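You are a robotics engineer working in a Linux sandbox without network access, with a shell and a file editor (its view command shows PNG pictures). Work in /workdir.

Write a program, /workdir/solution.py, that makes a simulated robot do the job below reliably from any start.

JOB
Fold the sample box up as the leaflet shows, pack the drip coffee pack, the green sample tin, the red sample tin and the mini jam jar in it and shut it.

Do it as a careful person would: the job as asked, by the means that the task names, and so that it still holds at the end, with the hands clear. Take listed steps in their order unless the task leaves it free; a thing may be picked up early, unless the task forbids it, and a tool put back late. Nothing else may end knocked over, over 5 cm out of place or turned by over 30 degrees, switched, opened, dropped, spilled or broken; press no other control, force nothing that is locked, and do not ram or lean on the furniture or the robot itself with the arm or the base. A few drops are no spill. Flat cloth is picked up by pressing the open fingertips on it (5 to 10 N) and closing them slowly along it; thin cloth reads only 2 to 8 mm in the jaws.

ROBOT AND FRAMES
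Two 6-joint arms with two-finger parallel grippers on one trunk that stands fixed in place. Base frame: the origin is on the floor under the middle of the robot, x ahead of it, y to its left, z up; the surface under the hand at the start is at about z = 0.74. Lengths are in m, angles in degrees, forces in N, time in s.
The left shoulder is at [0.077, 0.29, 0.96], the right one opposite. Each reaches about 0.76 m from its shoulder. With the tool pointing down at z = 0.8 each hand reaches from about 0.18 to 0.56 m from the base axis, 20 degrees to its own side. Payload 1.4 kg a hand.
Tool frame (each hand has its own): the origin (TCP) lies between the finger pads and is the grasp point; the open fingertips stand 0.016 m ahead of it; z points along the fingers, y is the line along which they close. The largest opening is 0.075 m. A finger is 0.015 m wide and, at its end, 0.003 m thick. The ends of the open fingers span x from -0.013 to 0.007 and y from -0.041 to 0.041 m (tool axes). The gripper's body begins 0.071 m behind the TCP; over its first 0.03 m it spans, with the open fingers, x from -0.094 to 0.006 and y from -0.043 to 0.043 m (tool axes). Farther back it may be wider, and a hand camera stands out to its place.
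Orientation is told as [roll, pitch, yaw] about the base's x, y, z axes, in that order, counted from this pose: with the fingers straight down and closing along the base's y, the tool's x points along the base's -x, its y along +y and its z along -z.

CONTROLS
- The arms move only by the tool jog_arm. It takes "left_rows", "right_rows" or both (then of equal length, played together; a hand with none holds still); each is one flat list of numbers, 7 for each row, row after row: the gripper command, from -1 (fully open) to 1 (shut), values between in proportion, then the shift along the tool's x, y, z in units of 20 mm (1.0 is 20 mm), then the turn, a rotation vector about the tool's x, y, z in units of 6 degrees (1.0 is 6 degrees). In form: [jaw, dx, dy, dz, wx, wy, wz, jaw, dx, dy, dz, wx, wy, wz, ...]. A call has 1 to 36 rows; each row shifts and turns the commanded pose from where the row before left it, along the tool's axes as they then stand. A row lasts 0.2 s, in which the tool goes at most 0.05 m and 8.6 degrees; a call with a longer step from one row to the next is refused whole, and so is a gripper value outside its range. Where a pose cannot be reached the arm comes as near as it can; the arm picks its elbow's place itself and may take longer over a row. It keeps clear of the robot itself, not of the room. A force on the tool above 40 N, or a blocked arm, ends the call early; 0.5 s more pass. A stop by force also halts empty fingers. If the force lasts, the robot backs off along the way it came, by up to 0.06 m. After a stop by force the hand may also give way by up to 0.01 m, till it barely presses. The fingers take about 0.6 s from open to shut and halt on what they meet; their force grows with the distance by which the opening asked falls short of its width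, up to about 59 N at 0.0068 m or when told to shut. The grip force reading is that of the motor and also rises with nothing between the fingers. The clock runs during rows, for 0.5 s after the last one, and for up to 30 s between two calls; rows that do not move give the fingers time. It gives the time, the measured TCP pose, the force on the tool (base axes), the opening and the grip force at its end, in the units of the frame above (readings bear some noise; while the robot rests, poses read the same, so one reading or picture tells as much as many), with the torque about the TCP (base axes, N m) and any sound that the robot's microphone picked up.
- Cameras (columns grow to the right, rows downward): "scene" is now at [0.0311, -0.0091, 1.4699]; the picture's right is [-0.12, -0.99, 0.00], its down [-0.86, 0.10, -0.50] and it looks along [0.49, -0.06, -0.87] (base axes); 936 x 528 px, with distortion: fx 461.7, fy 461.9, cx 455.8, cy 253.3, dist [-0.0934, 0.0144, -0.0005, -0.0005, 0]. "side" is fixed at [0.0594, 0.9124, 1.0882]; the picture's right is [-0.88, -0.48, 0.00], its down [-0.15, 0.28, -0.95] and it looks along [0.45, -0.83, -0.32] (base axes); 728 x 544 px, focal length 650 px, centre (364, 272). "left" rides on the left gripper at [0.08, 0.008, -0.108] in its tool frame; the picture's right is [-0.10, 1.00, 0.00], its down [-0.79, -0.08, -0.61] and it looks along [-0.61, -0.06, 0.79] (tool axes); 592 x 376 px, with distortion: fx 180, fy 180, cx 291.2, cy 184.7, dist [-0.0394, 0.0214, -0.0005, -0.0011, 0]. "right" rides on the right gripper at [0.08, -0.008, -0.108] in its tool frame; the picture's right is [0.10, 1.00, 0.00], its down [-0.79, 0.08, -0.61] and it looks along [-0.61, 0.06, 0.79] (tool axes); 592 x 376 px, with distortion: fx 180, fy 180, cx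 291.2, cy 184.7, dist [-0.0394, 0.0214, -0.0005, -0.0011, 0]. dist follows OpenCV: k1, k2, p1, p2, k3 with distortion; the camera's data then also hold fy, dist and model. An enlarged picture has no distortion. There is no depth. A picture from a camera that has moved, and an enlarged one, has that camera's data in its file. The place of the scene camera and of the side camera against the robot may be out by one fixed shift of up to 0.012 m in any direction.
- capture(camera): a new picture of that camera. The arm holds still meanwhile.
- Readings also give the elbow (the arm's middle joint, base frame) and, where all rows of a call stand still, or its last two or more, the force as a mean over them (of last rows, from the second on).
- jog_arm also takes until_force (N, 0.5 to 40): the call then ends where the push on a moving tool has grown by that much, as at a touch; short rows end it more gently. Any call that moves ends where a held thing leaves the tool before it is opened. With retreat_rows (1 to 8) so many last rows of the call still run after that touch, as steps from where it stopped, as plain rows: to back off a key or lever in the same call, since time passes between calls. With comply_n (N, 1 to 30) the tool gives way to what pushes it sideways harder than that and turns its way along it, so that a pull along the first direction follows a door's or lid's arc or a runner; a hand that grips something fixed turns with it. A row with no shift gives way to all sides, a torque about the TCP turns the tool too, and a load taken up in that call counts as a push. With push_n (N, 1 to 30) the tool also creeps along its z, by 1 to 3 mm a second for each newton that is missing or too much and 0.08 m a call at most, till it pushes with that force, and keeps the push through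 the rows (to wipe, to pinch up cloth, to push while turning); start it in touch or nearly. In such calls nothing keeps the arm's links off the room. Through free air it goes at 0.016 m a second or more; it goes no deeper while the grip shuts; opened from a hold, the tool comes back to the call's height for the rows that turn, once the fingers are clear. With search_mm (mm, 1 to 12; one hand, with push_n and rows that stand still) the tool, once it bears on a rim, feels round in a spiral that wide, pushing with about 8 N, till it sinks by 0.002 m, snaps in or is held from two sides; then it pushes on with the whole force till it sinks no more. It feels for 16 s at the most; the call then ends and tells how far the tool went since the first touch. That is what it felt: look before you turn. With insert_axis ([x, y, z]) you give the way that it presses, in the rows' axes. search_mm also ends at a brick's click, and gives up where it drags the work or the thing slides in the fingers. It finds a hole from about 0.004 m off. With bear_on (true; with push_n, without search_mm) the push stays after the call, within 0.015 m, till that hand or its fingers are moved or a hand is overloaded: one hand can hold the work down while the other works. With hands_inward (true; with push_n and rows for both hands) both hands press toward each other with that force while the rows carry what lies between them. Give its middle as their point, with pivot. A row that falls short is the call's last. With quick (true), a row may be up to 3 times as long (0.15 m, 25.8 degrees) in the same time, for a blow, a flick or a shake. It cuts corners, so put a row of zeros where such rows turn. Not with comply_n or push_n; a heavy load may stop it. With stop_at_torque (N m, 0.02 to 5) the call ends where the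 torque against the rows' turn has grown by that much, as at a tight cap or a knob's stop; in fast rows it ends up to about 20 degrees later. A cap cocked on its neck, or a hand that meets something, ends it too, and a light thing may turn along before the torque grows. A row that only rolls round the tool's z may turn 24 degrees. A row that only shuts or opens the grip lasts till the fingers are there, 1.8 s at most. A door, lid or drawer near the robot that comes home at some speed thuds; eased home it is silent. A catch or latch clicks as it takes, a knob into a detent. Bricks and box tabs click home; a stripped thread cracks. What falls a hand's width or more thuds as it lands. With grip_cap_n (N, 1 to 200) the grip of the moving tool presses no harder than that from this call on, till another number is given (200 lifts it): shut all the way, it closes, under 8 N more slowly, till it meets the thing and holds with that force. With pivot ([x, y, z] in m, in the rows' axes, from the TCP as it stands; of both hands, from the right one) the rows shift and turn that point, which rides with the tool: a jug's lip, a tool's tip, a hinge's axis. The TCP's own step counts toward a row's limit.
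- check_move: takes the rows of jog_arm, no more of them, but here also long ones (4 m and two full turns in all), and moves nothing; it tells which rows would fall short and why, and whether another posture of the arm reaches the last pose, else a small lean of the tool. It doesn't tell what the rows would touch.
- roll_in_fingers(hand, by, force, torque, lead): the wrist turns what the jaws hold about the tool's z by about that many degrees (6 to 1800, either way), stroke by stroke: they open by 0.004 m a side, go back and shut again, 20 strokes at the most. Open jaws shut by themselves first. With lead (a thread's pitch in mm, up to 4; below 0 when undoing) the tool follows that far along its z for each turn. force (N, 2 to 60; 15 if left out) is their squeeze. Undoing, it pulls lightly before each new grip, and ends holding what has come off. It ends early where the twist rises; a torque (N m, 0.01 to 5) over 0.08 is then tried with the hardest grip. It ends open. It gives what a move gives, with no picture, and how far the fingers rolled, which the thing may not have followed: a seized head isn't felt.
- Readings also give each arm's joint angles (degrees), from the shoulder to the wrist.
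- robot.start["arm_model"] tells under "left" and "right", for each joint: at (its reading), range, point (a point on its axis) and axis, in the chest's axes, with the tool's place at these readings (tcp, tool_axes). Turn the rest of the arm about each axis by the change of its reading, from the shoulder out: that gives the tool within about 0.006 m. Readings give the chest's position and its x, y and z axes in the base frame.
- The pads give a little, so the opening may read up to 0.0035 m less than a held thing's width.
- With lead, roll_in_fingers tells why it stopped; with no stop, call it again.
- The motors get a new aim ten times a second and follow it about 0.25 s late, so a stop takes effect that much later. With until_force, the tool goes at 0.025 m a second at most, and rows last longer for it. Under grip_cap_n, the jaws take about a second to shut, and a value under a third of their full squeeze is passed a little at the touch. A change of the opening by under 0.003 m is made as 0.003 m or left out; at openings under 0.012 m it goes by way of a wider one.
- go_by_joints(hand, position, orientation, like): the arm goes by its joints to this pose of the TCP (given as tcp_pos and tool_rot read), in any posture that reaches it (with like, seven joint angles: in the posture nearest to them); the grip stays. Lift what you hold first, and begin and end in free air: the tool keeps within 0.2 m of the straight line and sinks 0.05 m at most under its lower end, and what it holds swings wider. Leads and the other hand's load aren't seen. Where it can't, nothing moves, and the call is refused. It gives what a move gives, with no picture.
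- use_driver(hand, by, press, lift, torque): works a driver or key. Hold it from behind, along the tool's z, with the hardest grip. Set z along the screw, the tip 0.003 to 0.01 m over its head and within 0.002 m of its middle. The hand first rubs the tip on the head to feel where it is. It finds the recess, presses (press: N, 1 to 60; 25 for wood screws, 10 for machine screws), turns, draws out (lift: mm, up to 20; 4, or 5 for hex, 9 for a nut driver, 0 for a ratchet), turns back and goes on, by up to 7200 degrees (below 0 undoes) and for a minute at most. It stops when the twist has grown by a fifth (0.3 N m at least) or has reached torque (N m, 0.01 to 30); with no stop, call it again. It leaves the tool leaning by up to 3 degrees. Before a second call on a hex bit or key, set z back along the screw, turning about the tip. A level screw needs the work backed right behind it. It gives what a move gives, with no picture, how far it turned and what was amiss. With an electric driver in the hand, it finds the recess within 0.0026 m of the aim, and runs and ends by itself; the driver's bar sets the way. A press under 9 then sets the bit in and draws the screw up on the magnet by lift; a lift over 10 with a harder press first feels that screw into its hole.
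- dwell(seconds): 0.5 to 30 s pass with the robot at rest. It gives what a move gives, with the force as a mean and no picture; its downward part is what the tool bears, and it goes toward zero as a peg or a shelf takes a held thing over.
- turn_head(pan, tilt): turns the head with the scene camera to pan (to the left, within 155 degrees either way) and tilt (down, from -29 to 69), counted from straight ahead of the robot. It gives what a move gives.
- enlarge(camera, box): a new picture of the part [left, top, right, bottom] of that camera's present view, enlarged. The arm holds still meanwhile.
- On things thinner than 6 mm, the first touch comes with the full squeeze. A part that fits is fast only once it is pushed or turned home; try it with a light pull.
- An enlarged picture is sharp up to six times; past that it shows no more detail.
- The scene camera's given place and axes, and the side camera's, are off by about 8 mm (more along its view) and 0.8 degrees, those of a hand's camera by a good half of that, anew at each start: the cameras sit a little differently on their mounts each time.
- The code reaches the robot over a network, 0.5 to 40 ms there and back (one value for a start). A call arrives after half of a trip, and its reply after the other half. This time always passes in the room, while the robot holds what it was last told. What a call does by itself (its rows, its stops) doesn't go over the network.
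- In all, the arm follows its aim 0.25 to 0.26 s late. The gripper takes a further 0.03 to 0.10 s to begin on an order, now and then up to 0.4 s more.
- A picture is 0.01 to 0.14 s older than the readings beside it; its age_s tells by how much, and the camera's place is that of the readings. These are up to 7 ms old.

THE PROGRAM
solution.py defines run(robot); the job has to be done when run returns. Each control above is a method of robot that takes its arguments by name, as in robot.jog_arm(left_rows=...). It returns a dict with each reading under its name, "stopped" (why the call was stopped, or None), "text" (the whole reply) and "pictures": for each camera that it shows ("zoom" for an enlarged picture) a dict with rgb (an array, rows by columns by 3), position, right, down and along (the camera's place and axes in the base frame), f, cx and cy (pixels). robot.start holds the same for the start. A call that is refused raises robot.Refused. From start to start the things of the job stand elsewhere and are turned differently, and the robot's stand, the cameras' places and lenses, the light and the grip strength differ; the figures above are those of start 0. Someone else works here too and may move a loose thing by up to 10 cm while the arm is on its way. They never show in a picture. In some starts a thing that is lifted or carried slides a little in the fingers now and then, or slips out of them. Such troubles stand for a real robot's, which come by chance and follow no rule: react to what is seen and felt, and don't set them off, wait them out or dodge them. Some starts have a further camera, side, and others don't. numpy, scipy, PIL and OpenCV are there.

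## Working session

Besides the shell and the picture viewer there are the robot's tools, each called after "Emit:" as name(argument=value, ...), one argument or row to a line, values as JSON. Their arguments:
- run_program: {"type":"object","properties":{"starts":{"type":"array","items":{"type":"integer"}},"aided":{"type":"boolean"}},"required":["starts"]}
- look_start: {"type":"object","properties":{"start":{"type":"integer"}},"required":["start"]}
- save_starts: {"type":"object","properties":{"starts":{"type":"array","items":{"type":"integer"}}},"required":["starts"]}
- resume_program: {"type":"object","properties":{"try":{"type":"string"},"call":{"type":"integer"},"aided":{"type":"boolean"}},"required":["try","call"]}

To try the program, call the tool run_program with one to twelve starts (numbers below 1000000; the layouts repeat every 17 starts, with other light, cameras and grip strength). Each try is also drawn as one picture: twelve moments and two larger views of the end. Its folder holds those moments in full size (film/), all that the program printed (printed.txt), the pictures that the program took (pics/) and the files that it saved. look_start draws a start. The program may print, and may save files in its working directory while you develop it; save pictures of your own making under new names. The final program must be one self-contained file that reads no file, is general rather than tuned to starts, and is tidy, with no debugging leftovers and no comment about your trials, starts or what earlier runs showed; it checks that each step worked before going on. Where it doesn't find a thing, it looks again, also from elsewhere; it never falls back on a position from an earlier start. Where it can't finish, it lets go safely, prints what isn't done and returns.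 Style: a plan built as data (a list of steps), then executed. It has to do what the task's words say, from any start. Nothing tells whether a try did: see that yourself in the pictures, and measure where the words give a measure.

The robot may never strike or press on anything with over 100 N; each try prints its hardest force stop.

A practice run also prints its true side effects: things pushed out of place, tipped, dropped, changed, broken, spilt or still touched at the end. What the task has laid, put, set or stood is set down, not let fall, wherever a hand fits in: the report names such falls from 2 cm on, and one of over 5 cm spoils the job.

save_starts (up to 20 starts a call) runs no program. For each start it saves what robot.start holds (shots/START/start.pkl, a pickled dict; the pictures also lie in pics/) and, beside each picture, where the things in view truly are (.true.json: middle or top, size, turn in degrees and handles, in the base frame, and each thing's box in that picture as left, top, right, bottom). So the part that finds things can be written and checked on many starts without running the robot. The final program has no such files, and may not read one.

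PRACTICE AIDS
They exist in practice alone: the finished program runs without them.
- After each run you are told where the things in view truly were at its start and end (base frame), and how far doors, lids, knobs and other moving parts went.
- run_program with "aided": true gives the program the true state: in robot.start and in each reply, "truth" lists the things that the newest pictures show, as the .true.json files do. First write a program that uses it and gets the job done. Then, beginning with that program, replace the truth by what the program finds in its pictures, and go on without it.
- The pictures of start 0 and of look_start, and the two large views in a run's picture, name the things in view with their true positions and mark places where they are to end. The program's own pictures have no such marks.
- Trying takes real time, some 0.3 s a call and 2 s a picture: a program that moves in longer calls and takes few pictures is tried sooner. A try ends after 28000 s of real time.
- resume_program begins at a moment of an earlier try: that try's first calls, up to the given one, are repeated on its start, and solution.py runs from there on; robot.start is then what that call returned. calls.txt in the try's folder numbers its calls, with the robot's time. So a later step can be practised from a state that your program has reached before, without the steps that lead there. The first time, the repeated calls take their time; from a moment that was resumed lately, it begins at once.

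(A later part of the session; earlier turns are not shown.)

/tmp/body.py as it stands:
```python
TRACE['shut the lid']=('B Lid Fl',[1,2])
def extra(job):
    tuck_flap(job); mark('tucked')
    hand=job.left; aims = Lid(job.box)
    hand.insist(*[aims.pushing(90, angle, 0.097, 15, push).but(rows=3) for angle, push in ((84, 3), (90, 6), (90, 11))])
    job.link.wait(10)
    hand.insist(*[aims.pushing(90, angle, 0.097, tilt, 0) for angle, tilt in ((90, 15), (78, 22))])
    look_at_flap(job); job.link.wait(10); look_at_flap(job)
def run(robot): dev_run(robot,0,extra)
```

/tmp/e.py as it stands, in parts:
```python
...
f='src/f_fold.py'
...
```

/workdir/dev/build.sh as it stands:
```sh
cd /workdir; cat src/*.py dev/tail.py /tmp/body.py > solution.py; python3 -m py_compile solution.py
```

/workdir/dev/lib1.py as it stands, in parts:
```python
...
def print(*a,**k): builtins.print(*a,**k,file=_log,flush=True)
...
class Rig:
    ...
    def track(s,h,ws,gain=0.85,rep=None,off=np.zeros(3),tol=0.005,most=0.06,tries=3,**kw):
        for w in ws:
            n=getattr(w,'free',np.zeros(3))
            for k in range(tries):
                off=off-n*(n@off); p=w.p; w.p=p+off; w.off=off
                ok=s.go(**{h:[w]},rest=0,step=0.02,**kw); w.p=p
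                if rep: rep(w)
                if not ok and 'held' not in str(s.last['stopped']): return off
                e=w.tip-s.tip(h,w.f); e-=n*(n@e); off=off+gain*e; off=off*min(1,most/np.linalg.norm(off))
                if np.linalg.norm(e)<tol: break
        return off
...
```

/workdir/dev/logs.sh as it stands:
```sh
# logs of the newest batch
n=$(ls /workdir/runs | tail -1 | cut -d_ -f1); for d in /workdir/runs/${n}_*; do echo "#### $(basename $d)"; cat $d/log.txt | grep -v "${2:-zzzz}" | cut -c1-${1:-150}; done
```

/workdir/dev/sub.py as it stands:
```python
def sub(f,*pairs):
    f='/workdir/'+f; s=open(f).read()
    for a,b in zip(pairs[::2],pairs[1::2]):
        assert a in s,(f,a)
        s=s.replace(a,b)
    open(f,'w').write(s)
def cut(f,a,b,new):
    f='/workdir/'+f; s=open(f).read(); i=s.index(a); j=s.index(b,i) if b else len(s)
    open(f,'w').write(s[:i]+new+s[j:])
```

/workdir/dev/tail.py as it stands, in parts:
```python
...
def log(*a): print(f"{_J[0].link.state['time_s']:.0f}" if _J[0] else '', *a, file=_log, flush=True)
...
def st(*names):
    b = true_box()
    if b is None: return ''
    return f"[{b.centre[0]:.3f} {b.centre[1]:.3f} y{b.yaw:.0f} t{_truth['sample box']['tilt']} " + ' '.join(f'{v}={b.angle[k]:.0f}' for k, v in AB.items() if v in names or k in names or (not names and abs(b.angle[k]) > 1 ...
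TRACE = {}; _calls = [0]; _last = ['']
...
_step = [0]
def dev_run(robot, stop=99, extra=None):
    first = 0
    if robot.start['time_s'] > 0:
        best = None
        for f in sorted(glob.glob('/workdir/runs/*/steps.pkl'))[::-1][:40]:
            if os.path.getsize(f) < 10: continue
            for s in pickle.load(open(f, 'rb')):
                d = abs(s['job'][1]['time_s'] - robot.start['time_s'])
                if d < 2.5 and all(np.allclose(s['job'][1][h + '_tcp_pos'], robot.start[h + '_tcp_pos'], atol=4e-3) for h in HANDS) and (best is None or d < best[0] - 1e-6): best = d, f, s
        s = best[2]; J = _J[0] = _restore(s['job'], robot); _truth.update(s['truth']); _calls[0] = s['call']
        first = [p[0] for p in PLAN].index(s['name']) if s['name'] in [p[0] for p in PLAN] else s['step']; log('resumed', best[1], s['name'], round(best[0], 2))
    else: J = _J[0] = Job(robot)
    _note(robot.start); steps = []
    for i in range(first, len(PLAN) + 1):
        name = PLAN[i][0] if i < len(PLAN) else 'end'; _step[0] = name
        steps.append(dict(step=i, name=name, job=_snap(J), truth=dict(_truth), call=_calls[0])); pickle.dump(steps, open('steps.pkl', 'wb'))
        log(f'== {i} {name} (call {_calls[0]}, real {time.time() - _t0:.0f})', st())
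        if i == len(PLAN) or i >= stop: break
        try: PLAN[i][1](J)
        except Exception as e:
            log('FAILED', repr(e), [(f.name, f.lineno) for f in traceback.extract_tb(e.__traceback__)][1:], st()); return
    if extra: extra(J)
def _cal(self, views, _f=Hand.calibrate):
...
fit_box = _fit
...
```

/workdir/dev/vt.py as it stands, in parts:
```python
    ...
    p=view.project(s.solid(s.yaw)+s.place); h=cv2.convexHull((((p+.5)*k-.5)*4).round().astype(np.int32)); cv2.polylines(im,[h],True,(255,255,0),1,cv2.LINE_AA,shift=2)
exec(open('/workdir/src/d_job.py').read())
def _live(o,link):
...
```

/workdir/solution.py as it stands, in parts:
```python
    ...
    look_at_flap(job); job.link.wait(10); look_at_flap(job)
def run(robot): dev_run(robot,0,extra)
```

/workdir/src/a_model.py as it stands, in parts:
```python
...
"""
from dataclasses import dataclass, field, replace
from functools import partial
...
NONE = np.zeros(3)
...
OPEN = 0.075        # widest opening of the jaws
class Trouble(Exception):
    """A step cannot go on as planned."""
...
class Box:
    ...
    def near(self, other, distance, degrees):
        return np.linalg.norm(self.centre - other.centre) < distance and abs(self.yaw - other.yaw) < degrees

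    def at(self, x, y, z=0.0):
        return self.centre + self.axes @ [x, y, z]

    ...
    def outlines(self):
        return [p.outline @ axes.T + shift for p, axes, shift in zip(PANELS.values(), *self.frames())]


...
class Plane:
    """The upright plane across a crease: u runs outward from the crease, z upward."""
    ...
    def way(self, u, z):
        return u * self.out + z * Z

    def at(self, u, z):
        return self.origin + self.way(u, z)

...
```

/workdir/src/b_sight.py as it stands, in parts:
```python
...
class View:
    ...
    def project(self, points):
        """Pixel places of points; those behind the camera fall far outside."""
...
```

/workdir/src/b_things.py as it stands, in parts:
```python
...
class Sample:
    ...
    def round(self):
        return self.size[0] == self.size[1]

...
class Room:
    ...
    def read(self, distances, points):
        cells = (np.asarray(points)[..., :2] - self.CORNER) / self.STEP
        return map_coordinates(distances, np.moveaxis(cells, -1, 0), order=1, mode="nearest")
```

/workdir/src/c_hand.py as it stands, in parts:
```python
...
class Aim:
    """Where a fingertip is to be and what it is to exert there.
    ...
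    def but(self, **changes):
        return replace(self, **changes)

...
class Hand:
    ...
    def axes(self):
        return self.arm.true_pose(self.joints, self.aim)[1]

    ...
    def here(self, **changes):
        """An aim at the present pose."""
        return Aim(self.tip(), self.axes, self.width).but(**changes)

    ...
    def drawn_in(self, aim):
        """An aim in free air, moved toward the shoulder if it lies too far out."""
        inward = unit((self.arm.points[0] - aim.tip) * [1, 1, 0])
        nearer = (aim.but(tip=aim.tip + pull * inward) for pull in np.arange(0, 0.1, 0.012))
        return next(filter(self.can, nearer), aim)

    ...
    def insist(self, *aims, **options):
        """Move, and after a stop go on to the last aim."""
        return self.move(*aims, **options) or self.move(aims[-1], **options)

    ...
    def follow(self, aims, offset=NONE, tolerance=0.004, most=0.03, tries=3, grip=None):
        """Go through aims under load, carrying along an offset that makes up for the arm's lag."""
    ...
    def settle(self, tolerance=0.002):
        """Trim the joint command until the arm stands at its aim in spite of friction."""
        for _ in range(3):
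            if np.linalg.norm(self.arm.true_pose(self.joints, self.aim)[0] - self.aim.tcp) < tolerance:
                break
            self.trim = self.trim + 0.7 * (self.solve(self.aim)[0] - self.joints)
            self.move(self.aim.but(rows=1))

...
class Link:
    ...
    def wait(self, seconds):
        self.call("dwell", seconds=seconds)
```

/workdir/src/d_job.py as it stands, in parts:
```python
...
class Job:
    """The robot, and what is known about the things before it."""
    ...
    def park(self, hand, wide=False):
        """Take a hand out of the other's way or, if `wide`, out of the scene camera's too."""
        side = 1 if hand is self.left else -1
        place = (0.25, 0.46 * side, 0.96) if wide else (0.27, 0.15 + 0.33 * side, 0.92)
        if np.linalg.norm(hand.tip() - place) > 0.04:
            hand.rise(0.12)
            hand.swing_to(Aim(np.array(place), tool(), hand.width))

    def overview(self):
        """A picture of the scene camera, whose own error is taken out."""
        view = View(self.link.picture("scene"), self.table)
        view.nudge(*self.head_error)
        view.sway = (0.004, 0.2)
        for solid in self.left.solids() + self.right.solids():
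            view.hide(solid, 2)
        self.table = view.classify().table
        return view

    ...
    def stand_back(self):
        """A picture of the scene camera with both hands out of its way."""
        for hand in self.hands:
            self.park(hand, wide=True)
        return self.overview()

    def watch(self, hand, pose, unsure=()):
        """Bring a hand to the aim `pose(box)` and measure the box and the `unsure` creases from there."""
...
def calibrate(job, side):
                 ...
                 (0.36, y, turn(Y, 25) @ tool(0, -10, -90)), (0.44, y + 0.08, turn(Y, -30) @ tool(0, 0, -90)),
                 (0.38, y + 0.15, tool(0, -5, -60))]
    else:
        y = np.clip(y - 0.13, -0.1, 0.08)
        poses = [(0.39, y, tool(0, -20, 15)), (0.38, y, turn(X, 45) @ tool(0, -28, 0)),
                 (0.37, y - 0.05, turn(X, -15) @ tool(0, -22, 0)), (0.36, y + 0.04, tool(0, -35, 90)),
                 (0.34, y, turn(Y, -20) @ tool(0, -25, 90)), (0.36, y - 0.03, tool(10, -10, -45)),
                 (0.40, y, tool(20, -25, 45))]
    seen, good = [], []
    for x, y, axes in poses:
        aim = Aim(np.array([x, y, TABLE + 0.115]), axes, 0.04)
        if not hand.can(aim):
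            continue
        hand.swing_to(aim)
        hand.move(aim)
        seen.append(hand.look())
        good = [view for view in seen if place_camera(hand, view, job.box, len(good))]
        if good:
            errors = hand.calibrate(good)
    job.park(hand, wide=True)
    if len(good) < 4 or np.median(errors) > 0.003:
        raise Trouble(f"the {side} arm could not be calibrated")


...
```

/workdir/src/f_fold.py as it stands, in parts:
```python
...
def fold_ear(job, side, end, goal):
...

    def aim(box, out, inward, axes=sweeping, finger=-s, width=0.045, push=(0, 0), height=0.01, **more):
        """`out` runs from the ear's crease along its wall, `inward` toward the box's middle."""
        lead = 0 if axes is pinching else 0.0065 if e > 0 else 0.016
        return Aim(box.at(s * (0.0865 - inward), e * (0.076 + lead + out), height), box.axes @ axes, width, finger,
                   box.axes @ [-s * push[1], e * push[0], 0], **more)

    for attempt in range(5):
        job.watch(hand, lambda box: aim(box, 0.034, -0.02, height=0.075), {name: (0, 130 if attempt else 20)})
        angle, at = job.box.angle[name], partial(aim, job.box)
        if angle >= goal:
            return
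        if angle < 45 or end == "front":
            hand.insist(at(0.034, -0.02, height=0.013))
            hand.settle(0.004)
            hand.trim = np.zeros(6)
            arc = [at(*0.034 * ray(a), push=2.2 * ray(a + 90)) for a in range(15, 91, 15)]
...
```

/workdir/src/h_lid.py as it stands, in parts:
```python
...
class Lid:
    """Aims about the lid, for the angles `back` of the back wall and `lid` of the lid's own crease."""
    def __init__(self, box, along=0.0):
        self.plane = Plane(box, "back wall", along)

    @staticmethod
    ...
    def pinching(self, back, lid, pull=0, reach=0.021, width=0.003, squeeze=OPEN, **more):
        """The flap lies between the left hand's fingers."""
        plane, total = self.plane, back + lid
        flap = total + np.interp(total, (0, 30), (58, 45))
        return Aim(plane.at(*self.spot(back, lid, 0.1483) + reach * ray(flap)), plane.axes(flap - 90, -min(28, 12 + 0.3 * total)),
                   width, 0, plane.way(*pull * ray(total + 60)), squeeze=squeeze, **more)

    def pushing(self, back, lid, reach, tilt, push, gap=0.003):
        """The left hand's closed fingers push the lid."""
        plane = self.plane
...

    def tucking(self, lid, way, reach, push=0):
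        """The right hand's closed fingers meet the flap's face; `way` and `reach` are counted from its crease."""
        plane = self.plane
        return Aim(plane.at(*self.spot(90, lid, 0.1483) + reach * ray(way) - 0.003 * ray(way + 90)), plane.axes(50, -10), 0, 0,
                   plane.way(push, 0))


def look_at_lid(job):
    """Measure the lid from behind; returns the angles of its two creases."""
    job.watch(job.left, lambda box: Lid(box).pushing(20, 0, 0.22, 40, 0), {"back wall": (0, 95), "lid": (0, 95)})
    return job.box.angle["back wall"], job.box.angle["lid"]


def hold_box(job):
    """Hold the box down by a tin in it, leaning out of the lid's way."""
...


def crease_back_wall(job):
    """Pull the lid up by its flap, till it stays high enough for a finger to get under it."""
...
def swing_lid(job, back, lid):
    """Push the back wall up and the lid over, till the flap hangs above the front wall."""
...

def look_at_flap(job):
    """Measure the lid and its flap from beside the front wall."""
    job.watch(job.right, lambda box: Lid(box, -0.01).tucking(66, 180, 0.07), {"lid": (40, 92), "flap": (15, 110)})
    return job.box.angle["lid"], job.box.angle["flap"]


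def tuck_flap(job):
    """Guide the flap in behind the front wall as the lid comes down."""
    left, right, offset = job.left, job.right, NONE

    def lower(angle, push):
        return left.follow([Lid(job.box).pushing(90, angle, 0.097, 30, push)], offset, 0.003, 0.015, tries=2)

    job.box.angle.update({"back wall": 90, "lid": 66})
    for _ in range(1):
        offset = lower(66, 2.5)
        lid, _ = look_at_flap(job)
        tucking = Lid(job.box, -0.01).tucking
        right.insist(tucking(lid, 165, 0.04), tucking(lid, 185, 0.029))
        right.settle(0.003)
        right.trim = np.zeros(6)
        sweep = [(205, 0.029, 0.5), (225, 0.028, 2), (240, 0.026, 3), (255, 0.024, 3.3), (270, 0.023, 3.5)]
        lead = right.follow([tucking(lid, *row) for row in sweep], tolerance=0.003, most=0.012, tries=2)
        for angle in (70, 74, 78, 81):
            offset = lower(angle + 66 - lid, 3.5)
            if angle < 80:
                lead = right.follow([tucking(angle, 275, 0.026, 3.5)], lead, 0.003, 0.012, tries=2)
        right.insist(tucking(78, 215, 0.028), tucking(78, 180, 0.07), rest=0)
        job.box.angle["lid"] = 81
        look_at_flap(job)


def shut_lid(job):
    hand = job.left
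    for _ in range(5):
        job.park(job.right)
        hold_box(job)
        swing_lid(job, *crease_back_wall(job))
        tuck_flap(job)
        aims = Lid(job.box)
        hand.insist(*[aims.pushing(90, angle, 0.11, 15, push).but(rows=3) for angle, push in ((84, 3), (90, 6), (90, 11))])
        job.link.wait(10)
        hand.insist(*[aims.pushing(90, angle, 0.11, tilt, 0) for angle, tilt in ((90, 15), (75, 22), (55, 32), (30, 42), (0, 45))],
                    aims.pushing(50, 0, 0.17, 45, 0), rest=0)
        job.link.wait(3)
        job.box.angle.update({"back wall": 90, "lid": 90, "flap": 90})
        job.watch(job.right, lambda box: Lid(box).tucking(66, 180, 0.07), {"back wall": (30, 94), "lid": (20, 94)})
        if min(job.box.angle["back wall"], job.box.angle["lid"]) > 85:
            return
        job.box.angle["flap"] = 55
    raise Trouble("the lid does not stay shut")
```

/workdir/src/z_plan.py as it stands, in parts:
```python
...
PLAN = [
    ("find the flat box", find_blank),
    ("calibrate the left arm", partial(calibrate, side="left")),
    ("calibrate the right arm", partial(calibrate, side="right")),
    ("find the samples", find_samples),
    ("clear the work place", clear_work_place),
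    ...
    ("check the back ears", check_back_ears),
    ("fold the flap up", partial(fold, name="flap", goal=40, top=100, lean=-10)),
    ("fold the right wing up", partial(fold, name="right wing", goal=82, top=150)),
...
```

```bash
cd /workdir && sh dev/logs.sh 200 | sed -n '4,70p' | sed 's/  */ /g; s/w0 g4.//'
```

```text
1010 l lower [-9 92]  [ 4 -7] 0 B=91 Lid=66 Fl=47
1012 fit [ 1.3 -3.2] -0 err [-3. 3.6] -0.6 Lid=66/66 Fl=47/47 (0.7s)
1014 r tuck_f [-89 110]  [ 3 -4] 0 B=91 Lid=66 Fl=47
1015 r tuck_f [-86 112]  [ 3 -4] 0 B=91 Lid=66 Fl=47
1016 r tuck_f [-84 104]  [ 3 -4] 0 B=91 Lid=66 Fl=47
1016 r tuck_f [-83 102]  [ 3 -4] 0 B=91 Lid=66 Fl=47
1017 r tuck_f [-78 95]  [ 3 -4] 0 B=90 Lid=67 Fl=62
1018 r tuck_f [-71 91]  [ 3 -4] 0 B=86 Lid=73 Fl=69
1019 r tuck_f [-65 89]  [4 1] 0 B=86 Lid=74 Fl=72
1019 r tuck_f [-59 87]  [6 6] 0 B=86 Lid=75 Fl=71
1020 l lower [-8 81]  [6 6] 0 B=89 Lid=77 Fl=57
1021 l lower [-10 82]  [6 6] 0 B=90 Lid=75 Fl=57
1022 r tuck_f [-55 83]  [6 6] 0 B=86 Lid=81 Fl=57
1022 r tuck_f [-56 82]  [7 7] 0 B=86 Lid=82 Fl=57
1023 l lower [-13 78]  [7 7] 0 B=87 Lid=81 Fl=57
1024 r tuck_f [-64 71]  [7 7] 0 B=88 Lid=82 Fl=57
1024 r tuck_f [-63 72]  [7 7] 0 B=88 Lid=82 Fl=57
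1025 l lower [-14 75]  [7 7] 0 B=88 Lid=82 Fl=57
1026 r tuck_f [-66 63]  [7 7] 0 B=88 Lid=84 Fl=56
1026 r tuck_f [-66 62]  [7 7] 0 B=88 Lid=84 Fl=56
1027 l lower [-16 69]  [7 7] 0 B=89 Lid=84 Fl=53
1028 r tuck_f [-134 83]  [7 7] 0 B=89 Lid=84 Fl=53
1030 fit [ 1.6 13.5] -1 err [-5.4 6.1] 0.3 Lid=83/84 Fl=52/53 (0.6s)
1030 -- tucked (call 778)
1033 l extra [-20 58]  [ 5 -6] 0 B=87 Lid=91 Fl=11
1045 l extra [-16 73]  [ 5 -6] 0 B=87 Lid=83 Fl=24
1046 fit [ 0.6 -0.1] 0 err [-4.7 6. ] 0.3 T=74/80 Lid=79/83 Fl=35/24 (0.7s)
1058 fit [-0.2 0.1] 0 err [-4.9 6.1] 0.4 T=74/80 Lid=83/83 Fl=17/24 LW=80/88 (0.6s)
```

```bash
cd /workdir && python3 - <<'EOF'
exec(open('/workdir/dev/sub.py').read())
cut('src/h_lid.py','    def tucking(self','def look_at_lid','''    def tucking(self, y, push=0, tilt=17, z=0.063):
        """The upright back of the right hand's closed fingers meets the flap's edge."""
        return Aim(self.plane.at(y - 0.079, z), self.plane.axes(tilt, -12), 0, 0, self.plane.way(push, 0))


''')
cut('src/h_lid.py','def look_at_flap','def shut_lid','''def look_at_flap(job):
    """Measure the lid and its flap from beside the front wall."""
    job.watch(job.right, lambda box: Lid(box, -0.01).tucking(-0.135, 0, 22, 0.07), {"lid": (40, 92), "flap": (15, 110)})
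    return job.box.angle["lid"], job.box.angle["flap"]


def tuck_flap(job):
    """Guide the flap in behind the front wall as the lid comes down."""
    left, right, offset = job.left, job.right, NONE

    def lower(angle, push):
        return left.follow([Lid(job.box).pushing(90, angle, 0.075, 35, push)], offset, 0.003, 0.015, tries=2)

    job.box.angle.update({"back wall": 90, "lid": 64})
    for _ in range(1):
        offset = lower(64, 3)
        look_at_flap(job)
        offset = lower(64, 3.5)
        tucking = Lid(job.box, -0.01).tucking
        right.insist(tucking(-0.112, 0, 12))
        right.settle(0.003)
        right.trim = np.zeros(6)
        lead = right.follow([tucking(*row) for row in ((-0.096, 1, 12), (-0.084, 2, 12), (-0.073, 2.5, 15), (-0.063, 2.8, 18))],
                            tolerance=0.003, most=0.012, tries=2)
        for angle in (70, 76, 82):
            offset = lower(angle, 5)
            if angle < 72:
                right.follow([tucking(-0.063, 2.8, 19)], lead, 0.003, 0.012, tries=2)
        right.insist(tucking(-0.085), tucking(-0.13, z=0.07), rest=0)
        job.box.angle["lid"] = 81
        look_at_flap(job)


''')
sub('src/h_lid.py','Lid(box).tucking(66, 180, 0.07)','Lid(box).tucking(-0.135, 0, 22, 0.07)')
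EOF
sh dev/build.sh
```

```text
(no output)
```

Emit:
resume_program(
  try="114_start3",
  call=750,
  aided=true,
)

```text
start 3: the program ran to its end; ended at 1058 s after 36 calls; force stops 0; side effects: none; picture: runs/118_start3/film.png
truly, at the start (base frame, m): sample box middle [0.406, 0.128, 0.741], turned 39.0 degrees; drip coffee pack middle [0.535, -0.156, 0.754], turned 20.0 degrees; sample box inside top [0.405, 0.13, 0.743], turned 39.0 degrees; sample tin middle [0.346, -0.12, 0.754], turned -13.0 degrees; sample tin middle [0.267, -0.307, 0.754], turned 89.0 degrees; mini jam jar middle [0.428, -0.258, 0.757], turned -130.0 degrees; sample box left side middle [0.319, 0.059, 0.741], turned to 0.0 degrees (shut 90.0, open 0.0); sample box left back ear middle [0.254, 0.14, 0.741], turned to 0.0 degrees (shut 90.0, open 0.0); sample box left front ear middle [0.385, -0.023, 0.741], turned to -0.0 degrees (shut 90.0, open 0.0); sample box back wall middle [0.341, 0.21, 0.741], turned to -0.0 degrees (shut 90.0, open 0.0); sample box left lid wing middle [0.198, 0.226, 0.741], turned to 0.0 degrees (shut 90.0, open 0.0); sample box front wall middle [0.471, 0.047, 0.741], turned to -0.0 degrees (shut 90.0, open 0.0); sample box wall top middle [0.489, 0.025, 0.741], turned to -0.0 degrees (shut 90.0, open 0.0); sample box inner wall middle [0.507, 0.003, 0.741], turned to 0.0 degrees (shut 90.0, open 0.0); sample box lid middle [0.279, 0.287, 0.741], turned to 0.0 degrees (shut 90.0, open 0.0); sample box right side middle [0.493, 0.198, 0.741], turned to 0.0 degrees (shut 90.0, open 0.0)
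truly, at the end (base frame, m): sample box middle [0.386, 0.065, 0.741], turned -16.0 degrees; sample box lid middle [0.388, 0.07, 0.788], turned to 93.7 degrees (shut 90.0, open 0.0); sample box wall top middle [0.365, -0.009, 0.792], turned to 80.6 degrees (shut 90.0, open 0.0); sample box front wall middle [0.365, -0.012, 0.767], turned to 89.5 degrees (shut 90.0, open 0.0); sample box lid flap middle [0.368, -0.001, 0.764], turned to 86.3 degrees (shut 90.0, open 0.0); sample box inner wall middle [0.366, -0.005, 0.768], turned to 98.5 degrees (shut 90.0, open 0.0); sample box left lid wing middle [0.308, 0.091, 0.769], turned to 87.9 degrees (shut 90.0, open 0.0); sample box left side middle [0.303, 0.088, 0.767], turned to 89.6 degrees (shut 90.0, open 0.0); sample box back wall middle [0.408, 0.141, 0.767], turned to 88.9 degrees (shut 90.0, open 0.0); sample box right side middle [0.47, 0.041, 0.767], turned to 89.6 degrees (shut 90.0, open 0.0); sample box left back ear middle [0.351, 0.154, 0.767], turned to 89.7 degrees (shut 90.0, open 0.0); box leaflet middle [0.718, 0.124, 0.873], turned -94.0 degrees
truly, parts that move: sample box left side turns from 90 (shut) to 0 (open) degrees: 0 at the start, 0 to 89.6 on the way, 89.6 at the end; sample box left back ear turns from 90 (shut) to 0 (open) degrees: 0 at the start, 0 to 94.4 on the way, 89.7 at the end; sample box left front ear turns from 90 (shut) to 0 (open) degrees: -0 at the start, -0 to -0 on the way, -0 at the end; sample box back wall turns from 90 (shut) to 0 (open) degrees: -0 at the start, -0 to 90.6 on the way, 88.9 at the end; sample box left lid wing turns from 90 (shut) to 0 (open) degrees: 0 at the start, 0 to 87.9 on the way, 87.9 at the end; sample box front wall turns from 90 (shut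) to 0 (open) degrees: -0 at the start, -0 to 89.5 on the way, 89.5 at the end; sample box wall top turns from 90 (shut) to 0 (open) degrees: -0 at the start, -0 to 80.6 on the way, 80.6 at the end; sample box inner wall turns from 90 (shut) to 0 (open) degrees: 0 at the start, 0 to 98.6 on the way, 98.5 at the end
```

```bash
cd /workdir && sh dev/logs.sh 200 | sed -n '4,70p' | sed 's/  */ /g; s/w0 g4.//'
```

```text
1010 l lower [ 8 87]  [ 4 -7] 0 B=91 Lid=65 Fl=47
1011 l lower [12 84]  [ 4 -7] 0 B=91 Lid=66 Fl=47
1013 fit [-1.6 -3.2] 0 err [-5.9 3.6] -0.4 Lid=67/66 Fl=46/47 (0.7s)
1014 l lower [15 83]  [ 6 -4] 0 B=91 Lid=66 Fl=47
1015 l lower [14 83]  [ 6 -4] 0 B=91 Lid=66 Fl=47
1016 r tuck_f [-114 63]  [ 6 -4] 0 B=91 Lid=66 Fl=47
1017 r tuck_f [-97 62]  [ 6 -4] 0 B=91 Lid=66 Fl=52
1018 r tuck_f [-91 58]  [ 6 -4] 0 B=90 Lid=66 Fl=66
1019 r tuck_f [-91 59]  [ 6 -4] 0 B=90 Lid=66 Fl=66
1020 r tuck_f [-82 57]  [ 6 -4] 0 B=91 Lid=64 Fl=81
1020 r tuck_f [-81 59]  [ 6 -4] 0 B=91 Lid=63 Fl=82
1021 r tuck_f [-68 62]  [ 9 -7] 0 B=91 Lid=60 Fl=99
1022 r tuck_f [-68 62]  [ 9 -7] 0 B=91 Lid=60 Fl=99
1023 l lower [14 89]  [11 -8] 0 B=91 Lid=61 Fl=103
1023 l lower [10 83]  [12 -9] 0 B=91 Lid=66 Fl=111
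1024 r tuck_f [-65 63]  [12 -9] 0 B=90 Lid=66 Fl=112
1025 l lower [ 9 74]  [12 -9] 0 B=88 Lid=76 Fl=108
1026 l lower [ 9 70]  [12 -9] 0 B=86 Lid=82 Fl=105
1026 l lower [ 8 65]  [12 -9] 0 B=87 Lid=86 Fl=100
1027 l lower [ 6 58]  [ 9 -5] 0 B=87 Lid=92 Fl=87
1028 r tuck_f [-128 68]  [ 5 -4] 0 B=88 Lid=94 Fl=86
1029 fit [1.4 0.4] -1 err [-3.5 3.9] 0.2 T=73/81 Lid=90/94 Fl=99/86 (0.7s)
1029 -- tucked (call 776)
1033 l extra [-13 51]  [ 3 -4] 0 B=89 Lid=94 Fl=86
1045 l extra [-16 74]  [ 3 -4] 0 B=89 Lid=94 Fl=86
1046 fit [-1.2 1.3] 0 err [-4.6 5.3] 0.2 T=73/81 Lid=90/94 Fl=99/86 (0.7s)
1058 fit [-0.3 0.3] 0 err [-5. 5.6] 0.3 T=73/81 Lid=90/94 Fl=99/86 (0.7s)
```

```bash
cd /workdir && ls runs/118_start3/pics | tail -4 | tr '\n' ' '; python3 -c "
import cv2,glob,numpy as np
s=sorted(glob.glob('runs/118_start3/pics/*scene.png'))[-1]; r=sorted(glob.glob('runs/118_start3/pics/*right.png'))[-1]
a=cv2.imread(s)[100:400,300:700]; b=cv2.imread(r)
cv2.imwrite('/tmp/z.png',np.hstack([cv2.resize(a,(501,376)),b]))"; cat src/b_things.py | sed -n 1,125p
```

```text
853_scene.json 853_scene.png 854_right.json 854_right.png 

# ------------------------------------------------------------ the samples and the table

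@dataclass
class Sample:
    """A thing to be packed: what it looks like, how to hold it and where it goes."""
    name: str
    size: tuple         # length, width, height; round if the first two are equal
    tint: object        # tells its pixels from red, green and blue against the table's
    grip: float         # N
    slot: tuple         # x and y in the box, the hand's yaw there and the leans that it may have
    neck: float = 1.0   # width of its top against that of its foot
    place: np.ndarray = None
    yaw: float = 0.0

    @property
    def round(self):
        return self.size[0] == self.size[1]

    @property
    def radius(self):
        return self.size[0] / 2 if self.round else np.hypot(*self.size[:2]) / 2

    def solid(self, yaw):
        """Corners about the middle of its foot."""
        ring = ray(np.arange(0, 360, 10)).T if self.round else np.array([(1, 1), (-1, 1), (-1, -1), (1, -1)])
        ring = np.c_[ring * self.size[:2] / 2, np.zeros(len(ring))] @ turn(Z, yaw).T
        return np.r_[ring, ring + 0.65 * self.size[2] * Z, self.neck * ring + self.size[2] * Z]

    def gap(self, points):
        """Level distance of points from its side."""
        local = ((points - self.place) @ turn(Z, self.yaw))[..., :2]
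        if self.round:
            return np.linalg.norm(local, axis=-1) - self.radius
        return (np.abs(local) - np.array(self.size[:2]) / 2).max(-1)


def samples():
    tin, upright = (0.052, 0.052, 0.029), (-10, -20, 0, -30)
    return [Sample("coffee pack", (0.076, 0.05, 0.028), lambda r, g, b: (b > 1.3 * r) & (b > 1.15 * g) & (r < 0.8),
                   8, (-0.033, 0.035, 0, upright)),
            Sample("green tin", tin, lambda r, g, b: (g > 1.25 * r) & (g > 1.25 * b), 15, (-0.035, -0.025, 90, upright)),
            Sample("red tin", tin, lambda r, g, b: (r > 2 * g) & (r > 1.7 * b) & (g < 1.5 * b), 15, (0.035, -0.025, 90, upright)),
            Sample("jam jar", (0.043, 0.043, 0.034), lambda r, g, b: (r > 1.85 * b) & (g > 1.2 * b) & (g > 0.5 * r),
                   15, (0.041, 0.035, 90, (-20, -30)), 0.9)]


def spot_sample(view, sample, room, step=0.003):
    """Find a sample by its colour anywhere on the table; tells whether it is there."""
    grid = table_grid((0.15, 0.75), (-0.55, 0.4), step, TABLE + sample.size[2])
    tinted = view.from_above(sample.tint(*np.moveaxis(view.colour, -1, 0)) * view.free.astype(np.float32), grid)

    def mean(image, size):
        return cv2.blur(image, (int(size / step) | 1,) * 2)

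    if sample.name == "jam jar":
        blue = view.from_above(view.colour[..., 2], grid)
        score = np.minimum(mean(blue, 0.024) / (mean(blue, 0.054) + 0.05) - 1, 12 * mean(tinted, 0.054))
    else:
        score = mean(tinted, 0.045) - np.maximum(0, 4 * mean(tinted, 0.16) - 1)
    score *= room.read(room.from_leaflet, view.on_plane(grid)) > 0
    cell = np.unravel_index(cv2.GaussianBlur(score, (0, 0), 1.5).argmax(), score.shape)
    if score[cell] < 0.3:
        return False
    sample.place = np.r_[grid[cell][:2], TABLE]
    return fit_sample(view, sample, 0.026, 90) > 0.7


def fit_sample(view, sample, reach, twirl=9):
    """Fit a sample's outline to the picture within `reach` of its place; returns the share of it that shows."""
    shade = np.log(view.colour + 0.12)
    measures = [0.6 * shade.mean(-1), shade[..., 0] - shade[..., 2], shade[..., 0] + shade[..., 2] - 2 * shade[..., 1]]

    def contrast(yaw, shifts, blur, full):
        corners = sample.solid(yaw) + sample.place
        order = cv2.convexHull(view.project(corners).astype(np.float32), returnPoints=False)[:, 0]
        loop = corners[np.r_[order, order[0]]]
        run = np.r_[0, np.linalg.norm(np.diff(view.project(loop), axis=0), axis=1).cumsum()]
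        points = np.stack([np.interp(np.linspace(0, run[-1], 48, False), run, c) for c in loop.T], 1)
        pixels = view.project(points + shifts[:, None])
        across = blur * unit(np.roll(pixels, 1, 1) - np.roll(pixels, -1, 1))[..., ::-1] * [1, -1]
        change = np.linalg.norm([view.read(m, pixels + across) - view.read(m, pixels - across) for m in measures], axis=0)
        seen = view.read(view.free, pixels + across, 0) * view.read(view.free, pixels - across, 0)
        return (full(change) * seen).sum(1) / np.maximum(seen.sum(1), 30)

    scale = view.focal[0] / np.linalg.norm(sample.place - view.eye)
    for span, step, turns, notch in ((reach, 0.002, twirl, 4.5), (0.002, 0.0005, 3, 1)):
        offsets = np.arange(-span, span + step / 2, step)
        shifts = np.stack(np.meshgrid(offsets, offsets, [0.0]), -1).reshape(-1, 3)
        yaws = [sample.yaw] if sample.round else sample.yaw + np.arange(-turns, turns + 0.1, notch)
        scores = np.array([contrast(yaw, shifts, max(1.5, step * scale), lambda c: np.tanh(c / 0.4)) for yaw in yaws])
        which, shift = np.unravel_index(scores.argmax(), scores.shape)
        sample.place, sample.yaw = sample.place + shifts[shift], yaws[which]
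    return contrast(sample.yaw, NONE[None], max(2, 0.002 * scale), lambda c: c > 0.14)[0]


class Room:
    """What a scene picture tells of the table: how far places lie from its rim and from the leaflet."""
    STEP, CORNER = 0.005, np.array([0.0, -0.7])

    def __init__(self, view):
        grid = table_grid((0.0, 1.0), (-0.7, 0.8), self.STEP)
        bare, light, card = (view.from_above(np.float32(m), grid) for m in (view.bare, view.light, view.card))
        ahead = (grid[..., 0] > 0.45) & (np.abs(grid[..., 1] - 0.15) < 0.45)
        leaflet = self.largest(cv2.morphologyEx(np.uint8((light > 1.3) & (card < 0.5) & ahead), cv2.MORPH_CLOSE, np.ones((2, 2))))
        top = self.largest(cv2.morphologyEx(np.uint8((bare > 0.5) & (light > 0.7)), cv2.MORPH_OPEN, np.ones((5, 5))))
        self.from_leaflet, self.from_rim = self.distances(1 - leaflet), self.distances(top)

    @staticmethod
    def largest(mask):
        """The filled hull of a mask's largest patch."""
        hull = np.zeros_like(mask)
        for patch in sorted(cv2.findContours(mask, cv2.RETR_EXTERNAL, cv2.CHAIN_APPROX_NONE)[0], key=cv2.contourArea)[-1:]:
            cv2.fillConvexPoly(hull, cv2.convexHull(patch), 1)
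        return hull

    def distances(self, mask):
        inside, outside = (cv2.distanceTransform(m, cv2.DIST_L2, 5) for m in (mask, 1 - mask))
        return self.STEP * (np.minimum(inside, 999) - outside)

    def read(self, distances, points):
        cells = (np.asarray(points)[..., :2] - self.CORNER) / self.STEP
        return map_coordinates(distances, np.moveaxis(cells, -1, 0), order=1, mode="nearest")
```

View /tmp/z.png

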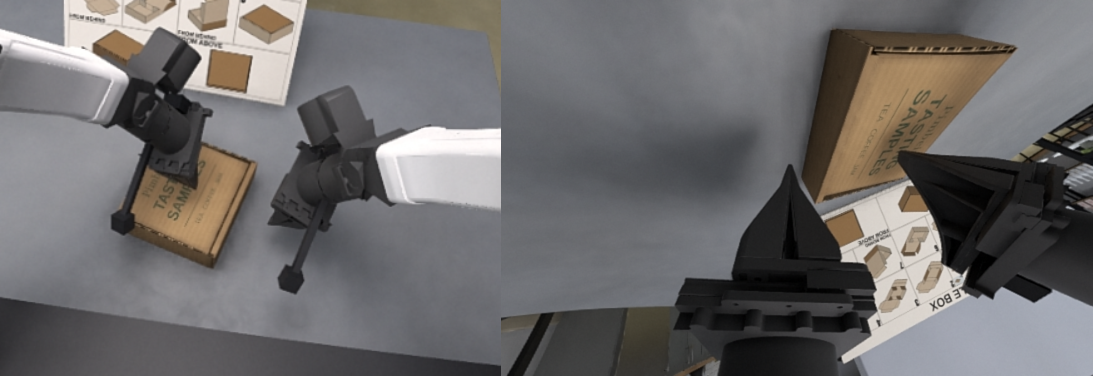

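```bash
cd /workdir && python3 - <<'EOF'
exec(open('/workdir/dev/sub.py').read())
s=open('src/h_lid.py').read()
s=s[:s.index('def look_at_flap')]+'''def look_at_flap(job):
    """Measure the lid and its flap from beside the front wall."""
    job.watch(job.right, lambda box: Lid(box, -0.01).tucking(-0.135, 0, 22, 0.07), {"lid": (44, 97), "flap": (15, 110)})
    return job.box.angle["lid"], job.box.angle["flap"]


def lower_lid(job, angle, push, offset=NONE):
    return job.left.follow([Lid(job.box).pushing(90, angle, 0.075, 35, push)], offset, 0.003, 0.015, tries=2)


def tuck_flap(job):
    """Guide the flap in behind the front wall as the lid comes down."""
    hand, offset = job.right, lower_lid(job, 64, 3)
    job.box.angle.update({"back wall": 90, "lid": 64})
    if not 50 < look_at_flap(job)[0] < 76 or job.box.angle["back wall"] < 78:
        raise Trouble("the lid is stuck")
    offset = lower_lid(job, 64, 3.5, offset)
    tucking = Lid(job.box, -0.01).tucking
    hand.insist(tucking(-0.112, 0, 12))
    hand.settle(0.003)
    hand.trim = np.zeros(6)
    lead = hand.follow([tucking(*row) for row in ((-0.096, 1, 12), (-0.084, 2, 12), (-0.073, 2.5, 15), (-0.063, 2.8, 18))],
                       tolerance=0.003, most=0.012, tries=2)
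    offset = lower_lid(job, 70, 5, offset)
    hand.follow([tucking(-0.063, 2.8, 19)], lead, 0.003, 0.012, tries=2)
    lower_lid(job, 80, 4, lower_lid(job, 76, 5, offset))
    hand.insist(tucking(-0.085), tucking(-0.13, z=0.07), rest=0)
    job.box.angle["lid"] = 85


def press_lid(job, seconds):
    """Press the lid home, then lift the finger a little; tells whether the lid stays down."""
    pushing = Lid(job.box).pushing
    job.left.insist(pushing(90, 90, 0.075, 30, 8).but(rows=4))
    job.link.wait(seconds)
    job.left.insist(pushing(90, 90, 0.075, 30, 0), pushing(90, 68, 0.075, 35, 0))
    job.link.wait(5)
    lid, flap = look_at_flap(job)
    return lid > 85 and flap > 68


def is_shut(job):
    """Whether the scene camera sees the outline of a shut box, and card all over it."""
    view = job.stand_back()
    job.box = fit_box([view], job.box, ()) or job.box
    hull = np.zeros_like(view.card)
    cv2.fillConvexPoly(hull, cv2.convexHull(view.project(np.vstack(job.box.outlines())).round().astype(np.int32)), 1)
    card = cv2.morphologyEx(view.card, cv2.MORPH_CLOSE, np.ones((7, 7))) & cv2.dilate(hull, np.ones((25, 25)))
    return (card & hull).sum() > 0.85 * (card | hull).sum()


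def shut_lid(job):
    job.park(job.right)
    hold_box(job)
    swing_lid(job, *crease_back_wall(job))
    tuck_flap(job)
    for attempt in range(6):
        lid, flap = look_at_flap(job)
        if lid < 76 or flap < 68:
            tuck_flap(job)
        elif press_lid(job, 5 + 5 * attempt):
            break
    job.left.insist(*[Lid(job.box).pushing(90, angle, 0.085, tilt, 0) for angle, tilt in ((55, 36), (30, 42), (0, 45))], rest=0)
    if not is_shut(job):
        raise Trouble("the lid does not stay shut")
'''
open('src/h_lid.py','w').write(s)
sub('src/h_lid.py','''        self.plane = Plane(box, "back wall", along)
''','''        self.plane, self.flap = Plane(box, "back wall", along), np.clip(box.angle["flap"], 45, 68)
''','np.interp(total, (0, 30), (58, 45))','np.interp(total, (0, 30), (self.flap, 47))')
sub('src/z_plan.py','name="flap", goal=40, top=100','name="flap", goal=48, top=112')
open('src/z_plan.py','a').write('''

def run(robot):
    job = Job(robot)
    for number, (name, step) in enumerate(PLAN):
        for _ in range(3):
            try:
                step(job)
                break
            except (Trouble, robot.Refused) as trouble:
                print(f"Trouble with '{name}': {trouble}")
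                job.clear_hands()
        else:
            print("Not done:", "; ".join(name for name, _ in PLAN[number:]))
            return
    print("The box is folded, packed and shut.")
''')
sub('src/d_job.py','''    def overview(self):''','''    def clear_hands(self):
        """Stop pressing, let go, draw the fingers back and take both hands away."""
        for hand in self.hands:
            with suppress(Trouble, self.link.robot.Refused):
                hand.trim = np.zeros(6)
                free = hand.here(width=min(OPEN, hand.width + 0.02), rows=4)
                hand.insist(free, hand.drawn_in(free.but(tip=free.tip - 0.04 * free.axes[:, 2] + 0.02 * Z)))
            with suppress(Trouble, self.link.robot.Refused):
                self.park(hand, wide=True)

    def overview(self):''',
'''    seen, good = [], []
''','''    seen, good = [], []
    hand.arm.offsets, hand.arm.shift, hand.mount = np.zeros(6), np.zeros(3), np.zeros(6)
''',
'''    job.park(hand, wide=True)
    if len(good) < 4''','''    found = fit_box([job.stand_back()], job.box, ())
    if found and not found.near(job.box, 0.005, 1.5):
        job.box = found
        raise Trouble("the blank has been moved")
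    if len(good) < 4''')
sub('src/a_model.py','from dataclasses import','from contextlib import suppress\nfrom dataclasses import')
sub('src/f_fold.py','{name: (0, 130 if attempt else 20)}','{name: (0, 130 if attempt or job.box.angle[name] > 20 else 20)}')
sub('dev/tail.py','''        try: PLAN[i][1](J)
        except Exception as e:
            log('FAILED', repr(e), [(f.name, f.lineno) for f in traceback.extract_tb(e.__traceback__)][1:], st()); return
''','''        for k in range(tries):
            try: PLAN[i][1](J); break
            except Exception as e:
                log('FAILED', repr(e), [(f.name, f.lineno) for f in traceback.extract_tb(e.__traceback__)][1:], st())
                if k == tries - 1 or not isinstance(e, (Trouble, robot.Refused)): return
                J.clear_hands()
''','def dev_run(robot, stop=99, extra=None):','def dev_run(robot, stop=99, extra=None, tries=1):')
EOF
cat src/g_front.py; cat > /tmp/body.py <<'EOF'
TRACE['shut the lid']=('B Lid Fl',[1,2])
def run(robot): dev_run(robot)
EOF
sh dev/build.sh
```

```text
# ---------------------------------------------------------------------- the front wall

class FrontWall:
    """Aims for the right hand on the front wall, which stands at `wall` degrees while the
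    inner wall points to `inner` degrees; `reach` is measured along the inner wall."""

    def __init__(self, box):
        self.plane = Plane(box, "front wall", -0.02)

    @staticmethod
    def spot(wall, inner, reach, gap):
        """A place on the inner wall's outer face."""
        return 0.0504 * ray(wall) + 0.0066 * ray(0.3 * wall + 0.7 * inner) + reach * ray(inner) - gap * ray(inner + 90)

    def pinching(self, wall, inner, pull=0, width=0.003, squeeze=OPEN, **more):
        """The inner wall lies between the fingers, which pull the front wall up."""
        plane = self.plane
        return Aim(plane.at(*self.spot(wall, inner, 0.025, HALF)), plane.axes(inner - 90, -15), width, plane.outer,
                   plane.way(*pull * ray((wall + inner) / 2 + 90)), squeeze=squeeze, **more)

    def propping(self, wall, tilt, push, width=0.0, gap=0.004):
        """The outer finger pushes the front wall."""
        plane = self.plane
        return Aim(plane.at(*0.038 * ray(wall) - gap * ray(wall + 90)), plane.axes(-tilt, -10), width, plane.outer,
                   plane.way(*push * ray(wall + 90)))

    def rolling(self, wall, inner, push):
        """The inner finger pushes the inner wall down, while the front wall is kept at its angle:
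        by the outer finger's support, or else by the inner finger's drag."""
        plane, normal = self.plane, ray(wall + 90)
        u, z = tip = self.spot(wall, inner, np.interp(inner, (140, 175), (0.041, 0.031)), 0.002)
        across = 0.03 * ray(wall) - 0.003 * normal - tip
        tilt = np.clip(-np.degrees(np.arctan2(across[1], across[0])), 15, 60)
        width = (tip @ normal + 0.003) / -(ray(-tilt) @ normal)
        force = push * ray(inner + 90)
        lack = 0.2 - (u * force[1] - z * force[0])
        support = plane.way(*max(lack, 0) / 0.03 * normal)
        return Aim(plane.at(u, z), plane.axes(-tilt, -12), width, -plane.outer,
                   plane.way(*force) + np.clip(-lack / z, 0, 3) * plane.out + support, np.cross(plane.way(*width * ray(-tilt)), support))

    def astride(self, height, width, tilt=2, press=0, **more):
        """The fingers stand on both sides of the double wall."""
        plane = self.plane
        return Aim(plane.at(0.003, height), plane.axes(-tilt, -15), width, plane.outer, -press * Z, **more)


def crease_front_wall(job):
    """Pull the front wall up by the inner wall, till it stays high enough for a finger to get at it."""
    hand = job.right
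    for _ in range(5):
        job.watch(hand, lambda box: FrontWall(box).pinching(0, 42, 0, 0.05, 0).but(tip=box.at(-0.02, -0.215, 0.06)),
                  {"front wall": (0, 95), "wall top": (4, 70)})
        wall, front = job.box.angle["front wall"], FrontWall(job.box)
        if wall > 24:
            return wall
        inner = wall + job.box.angle["wall top"] + job.box.angle["inner wall"]
        u, z = front.spot(wall, inner, 0.047, HALF) - 0.024 * ray(max(42, inner))
        under = front.pinching(0, 42, 0, 0.05, 0).but(tip=front.plane.at(u, max(z, 0.003)))
        hand.insist(under.but(tip=under.tip + front.plane.way(0.04, 0.002)))
        hand.settle(0.003)
        hand.insist(under, step=0.012)
        hand.trim = np.zeros(6)
        hand.insist(front.pinching(wall + 3, 42, 1, 0.02, 0, rows=3), front.pinching(wall + 3, 42, 1, rows=3), rest=5, grip=15)
        hand.follow([front.pinching(*row, 3) for row in ((25, 58), (45, 69), (66, 84))], tolerance=0.006, tries=2)
        job.link.wait(3)
        free = front.pinching(36, 63, 0, 0.025, 0, rows=3)
        hand.insist(front.pinching(50, 72, 1.5), front.pinching(36, 63), free, free.but(tip=free.tip - 0.045 * free.axes[:, 2]), rest=0)
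    raise Trouble("the front wall does not come up")


def raise_front_wall(job, wall):
    """Push the front wall up against the ears while the inner wall is still open."""
    hand, front = job.right, FrontWall(job.box)
    near = front.propping(wall, np.interp(wall, (30, 75), (52, 68)), 0, gap=0.014)
    hand.insist(near.but(tip=near.tip - 0.07 * near.axes[:, 2], rows=6), near)
    hand.settle(0.003)
    hand.trim = np.zeros(6)
    props = [(50, 58, 2), (65, 64, 4), (78, 70, 5), (80, 73, 5, 0.055)]
    return hand.follow([front.propping(*row) for row in props if row[0] > min(wall, 70)], NONE, 0.003, 0.02, tries=2, grip=200)


def roll_inner_wall(job, offset):
    """Roll the inner wall over the ears; tells whether it went down behind them.

    It has to press the side walls upright by their ears.  Where these jam, the front wall is rocked."""
    hand, front = job.right, FrontWall(job.box)
    plane, inner = front.plane, 120
    rolls = [(80, push) for push in (1, 2, 3, 4, 5, 7, 9, 11)] + [(80, 4), (70, 4), (72, 6), (78, 9), (82, 11), (86, 13)] * 5
    for wall, push in rolls:
        aim = front.rolling(wall, inner + 12, push)
        hand.insist(aim.but(tip=aim.tip + offset, rows=2), rest=0, step=0.02)
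        u, z = plane.of(hand.tip(-plane.outer))
        if z < 0.038:
            hand.follow([front.astride(0.018, 0.034, 15, 4)], NONE, 0.005, 0.008, tries=2)
            return True
        inner = min(range(120, 215), key=lambda angle: abs(plane.of(front.rolling(wall, angle, 0).tip)[1] - z))
        lag = plane.of(front.rolling(wall, inner, 0).tip)[0] - u
        offset = np.clip(offset + 0.6 * lag * plane.out, -0.02, 0.02)
    return False


def latch_front_wall(job):
    """Pinch the inner wall upright and stroke it down till its tabs click; tells whether they did."""
    hand, front, heard = job.right, FrontWall(job.box), job.link.clicks
    front.plane.origin = front.plane.at(front.plane.of(hand.tip(front.plane.outer))[0] - 0.003, 0)
    for tilt, grip in ((-2, 20), (-4, 25), (3, 25), (-8, 30), (0, 35), (-2, 20)):
        hand.follow([front.astride(0.012, 0.03, tilt, 6, rows=2)], NONE, 0.005, 0.008, tries=2)
        hand.insist(front.astride(0.012, 0.01, tilt, squeeze=OPEN, rows=4), rest=5, grip=grip)
        if hand.width < 0.0075:
            break
        if hand.width < 0.0135 and job.link.clicks < heard + 2:
            hand.insist(front.astride(0.012, 0.02, tilt, rows=2), front.astride(0.027, 0.02, tilt, rows=2))
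            hand.insist(front.astride(0.027, 0.01, tilt, squeeze=OPEN, rows=4), rest=8, grip=5)
            hand.insist(front.astride(0.02, 0.01, tilt, 18, squeeze=OPEN, rows=4), rest=2)
        if job.link.clicks >= heard + 2:
            return True
    return False


def close_front_wall(job):
    hand = job.right
    for _ in range(5):
        hold_base(job)
        caught = roll_inner_wall(job, raise_front_wall(job, crease_front_wall(job)))
        job.left.let_go()
        job.park(job.left)
        latched = caught and latch_front_wall(job)
        free = hand.here(width=0.035 if latched else OPEN, rows=4)
        hand.insist(hand.here(), free, free.raised(0.08))
        job.park(hand)
        job.box.angle.update({"front wall": 50, "wall top": 36, "inner wall": 15})
        if latched:
            job.box.angle.update({"front wall": 90, "wall top": 80, "inner wall": 100, "right wall": 89, "left wall": 89,
                                  "right front ear": 90, "left front ear": 90})
            return
    raise Trouble("the front wall's tabs do not click home")
```

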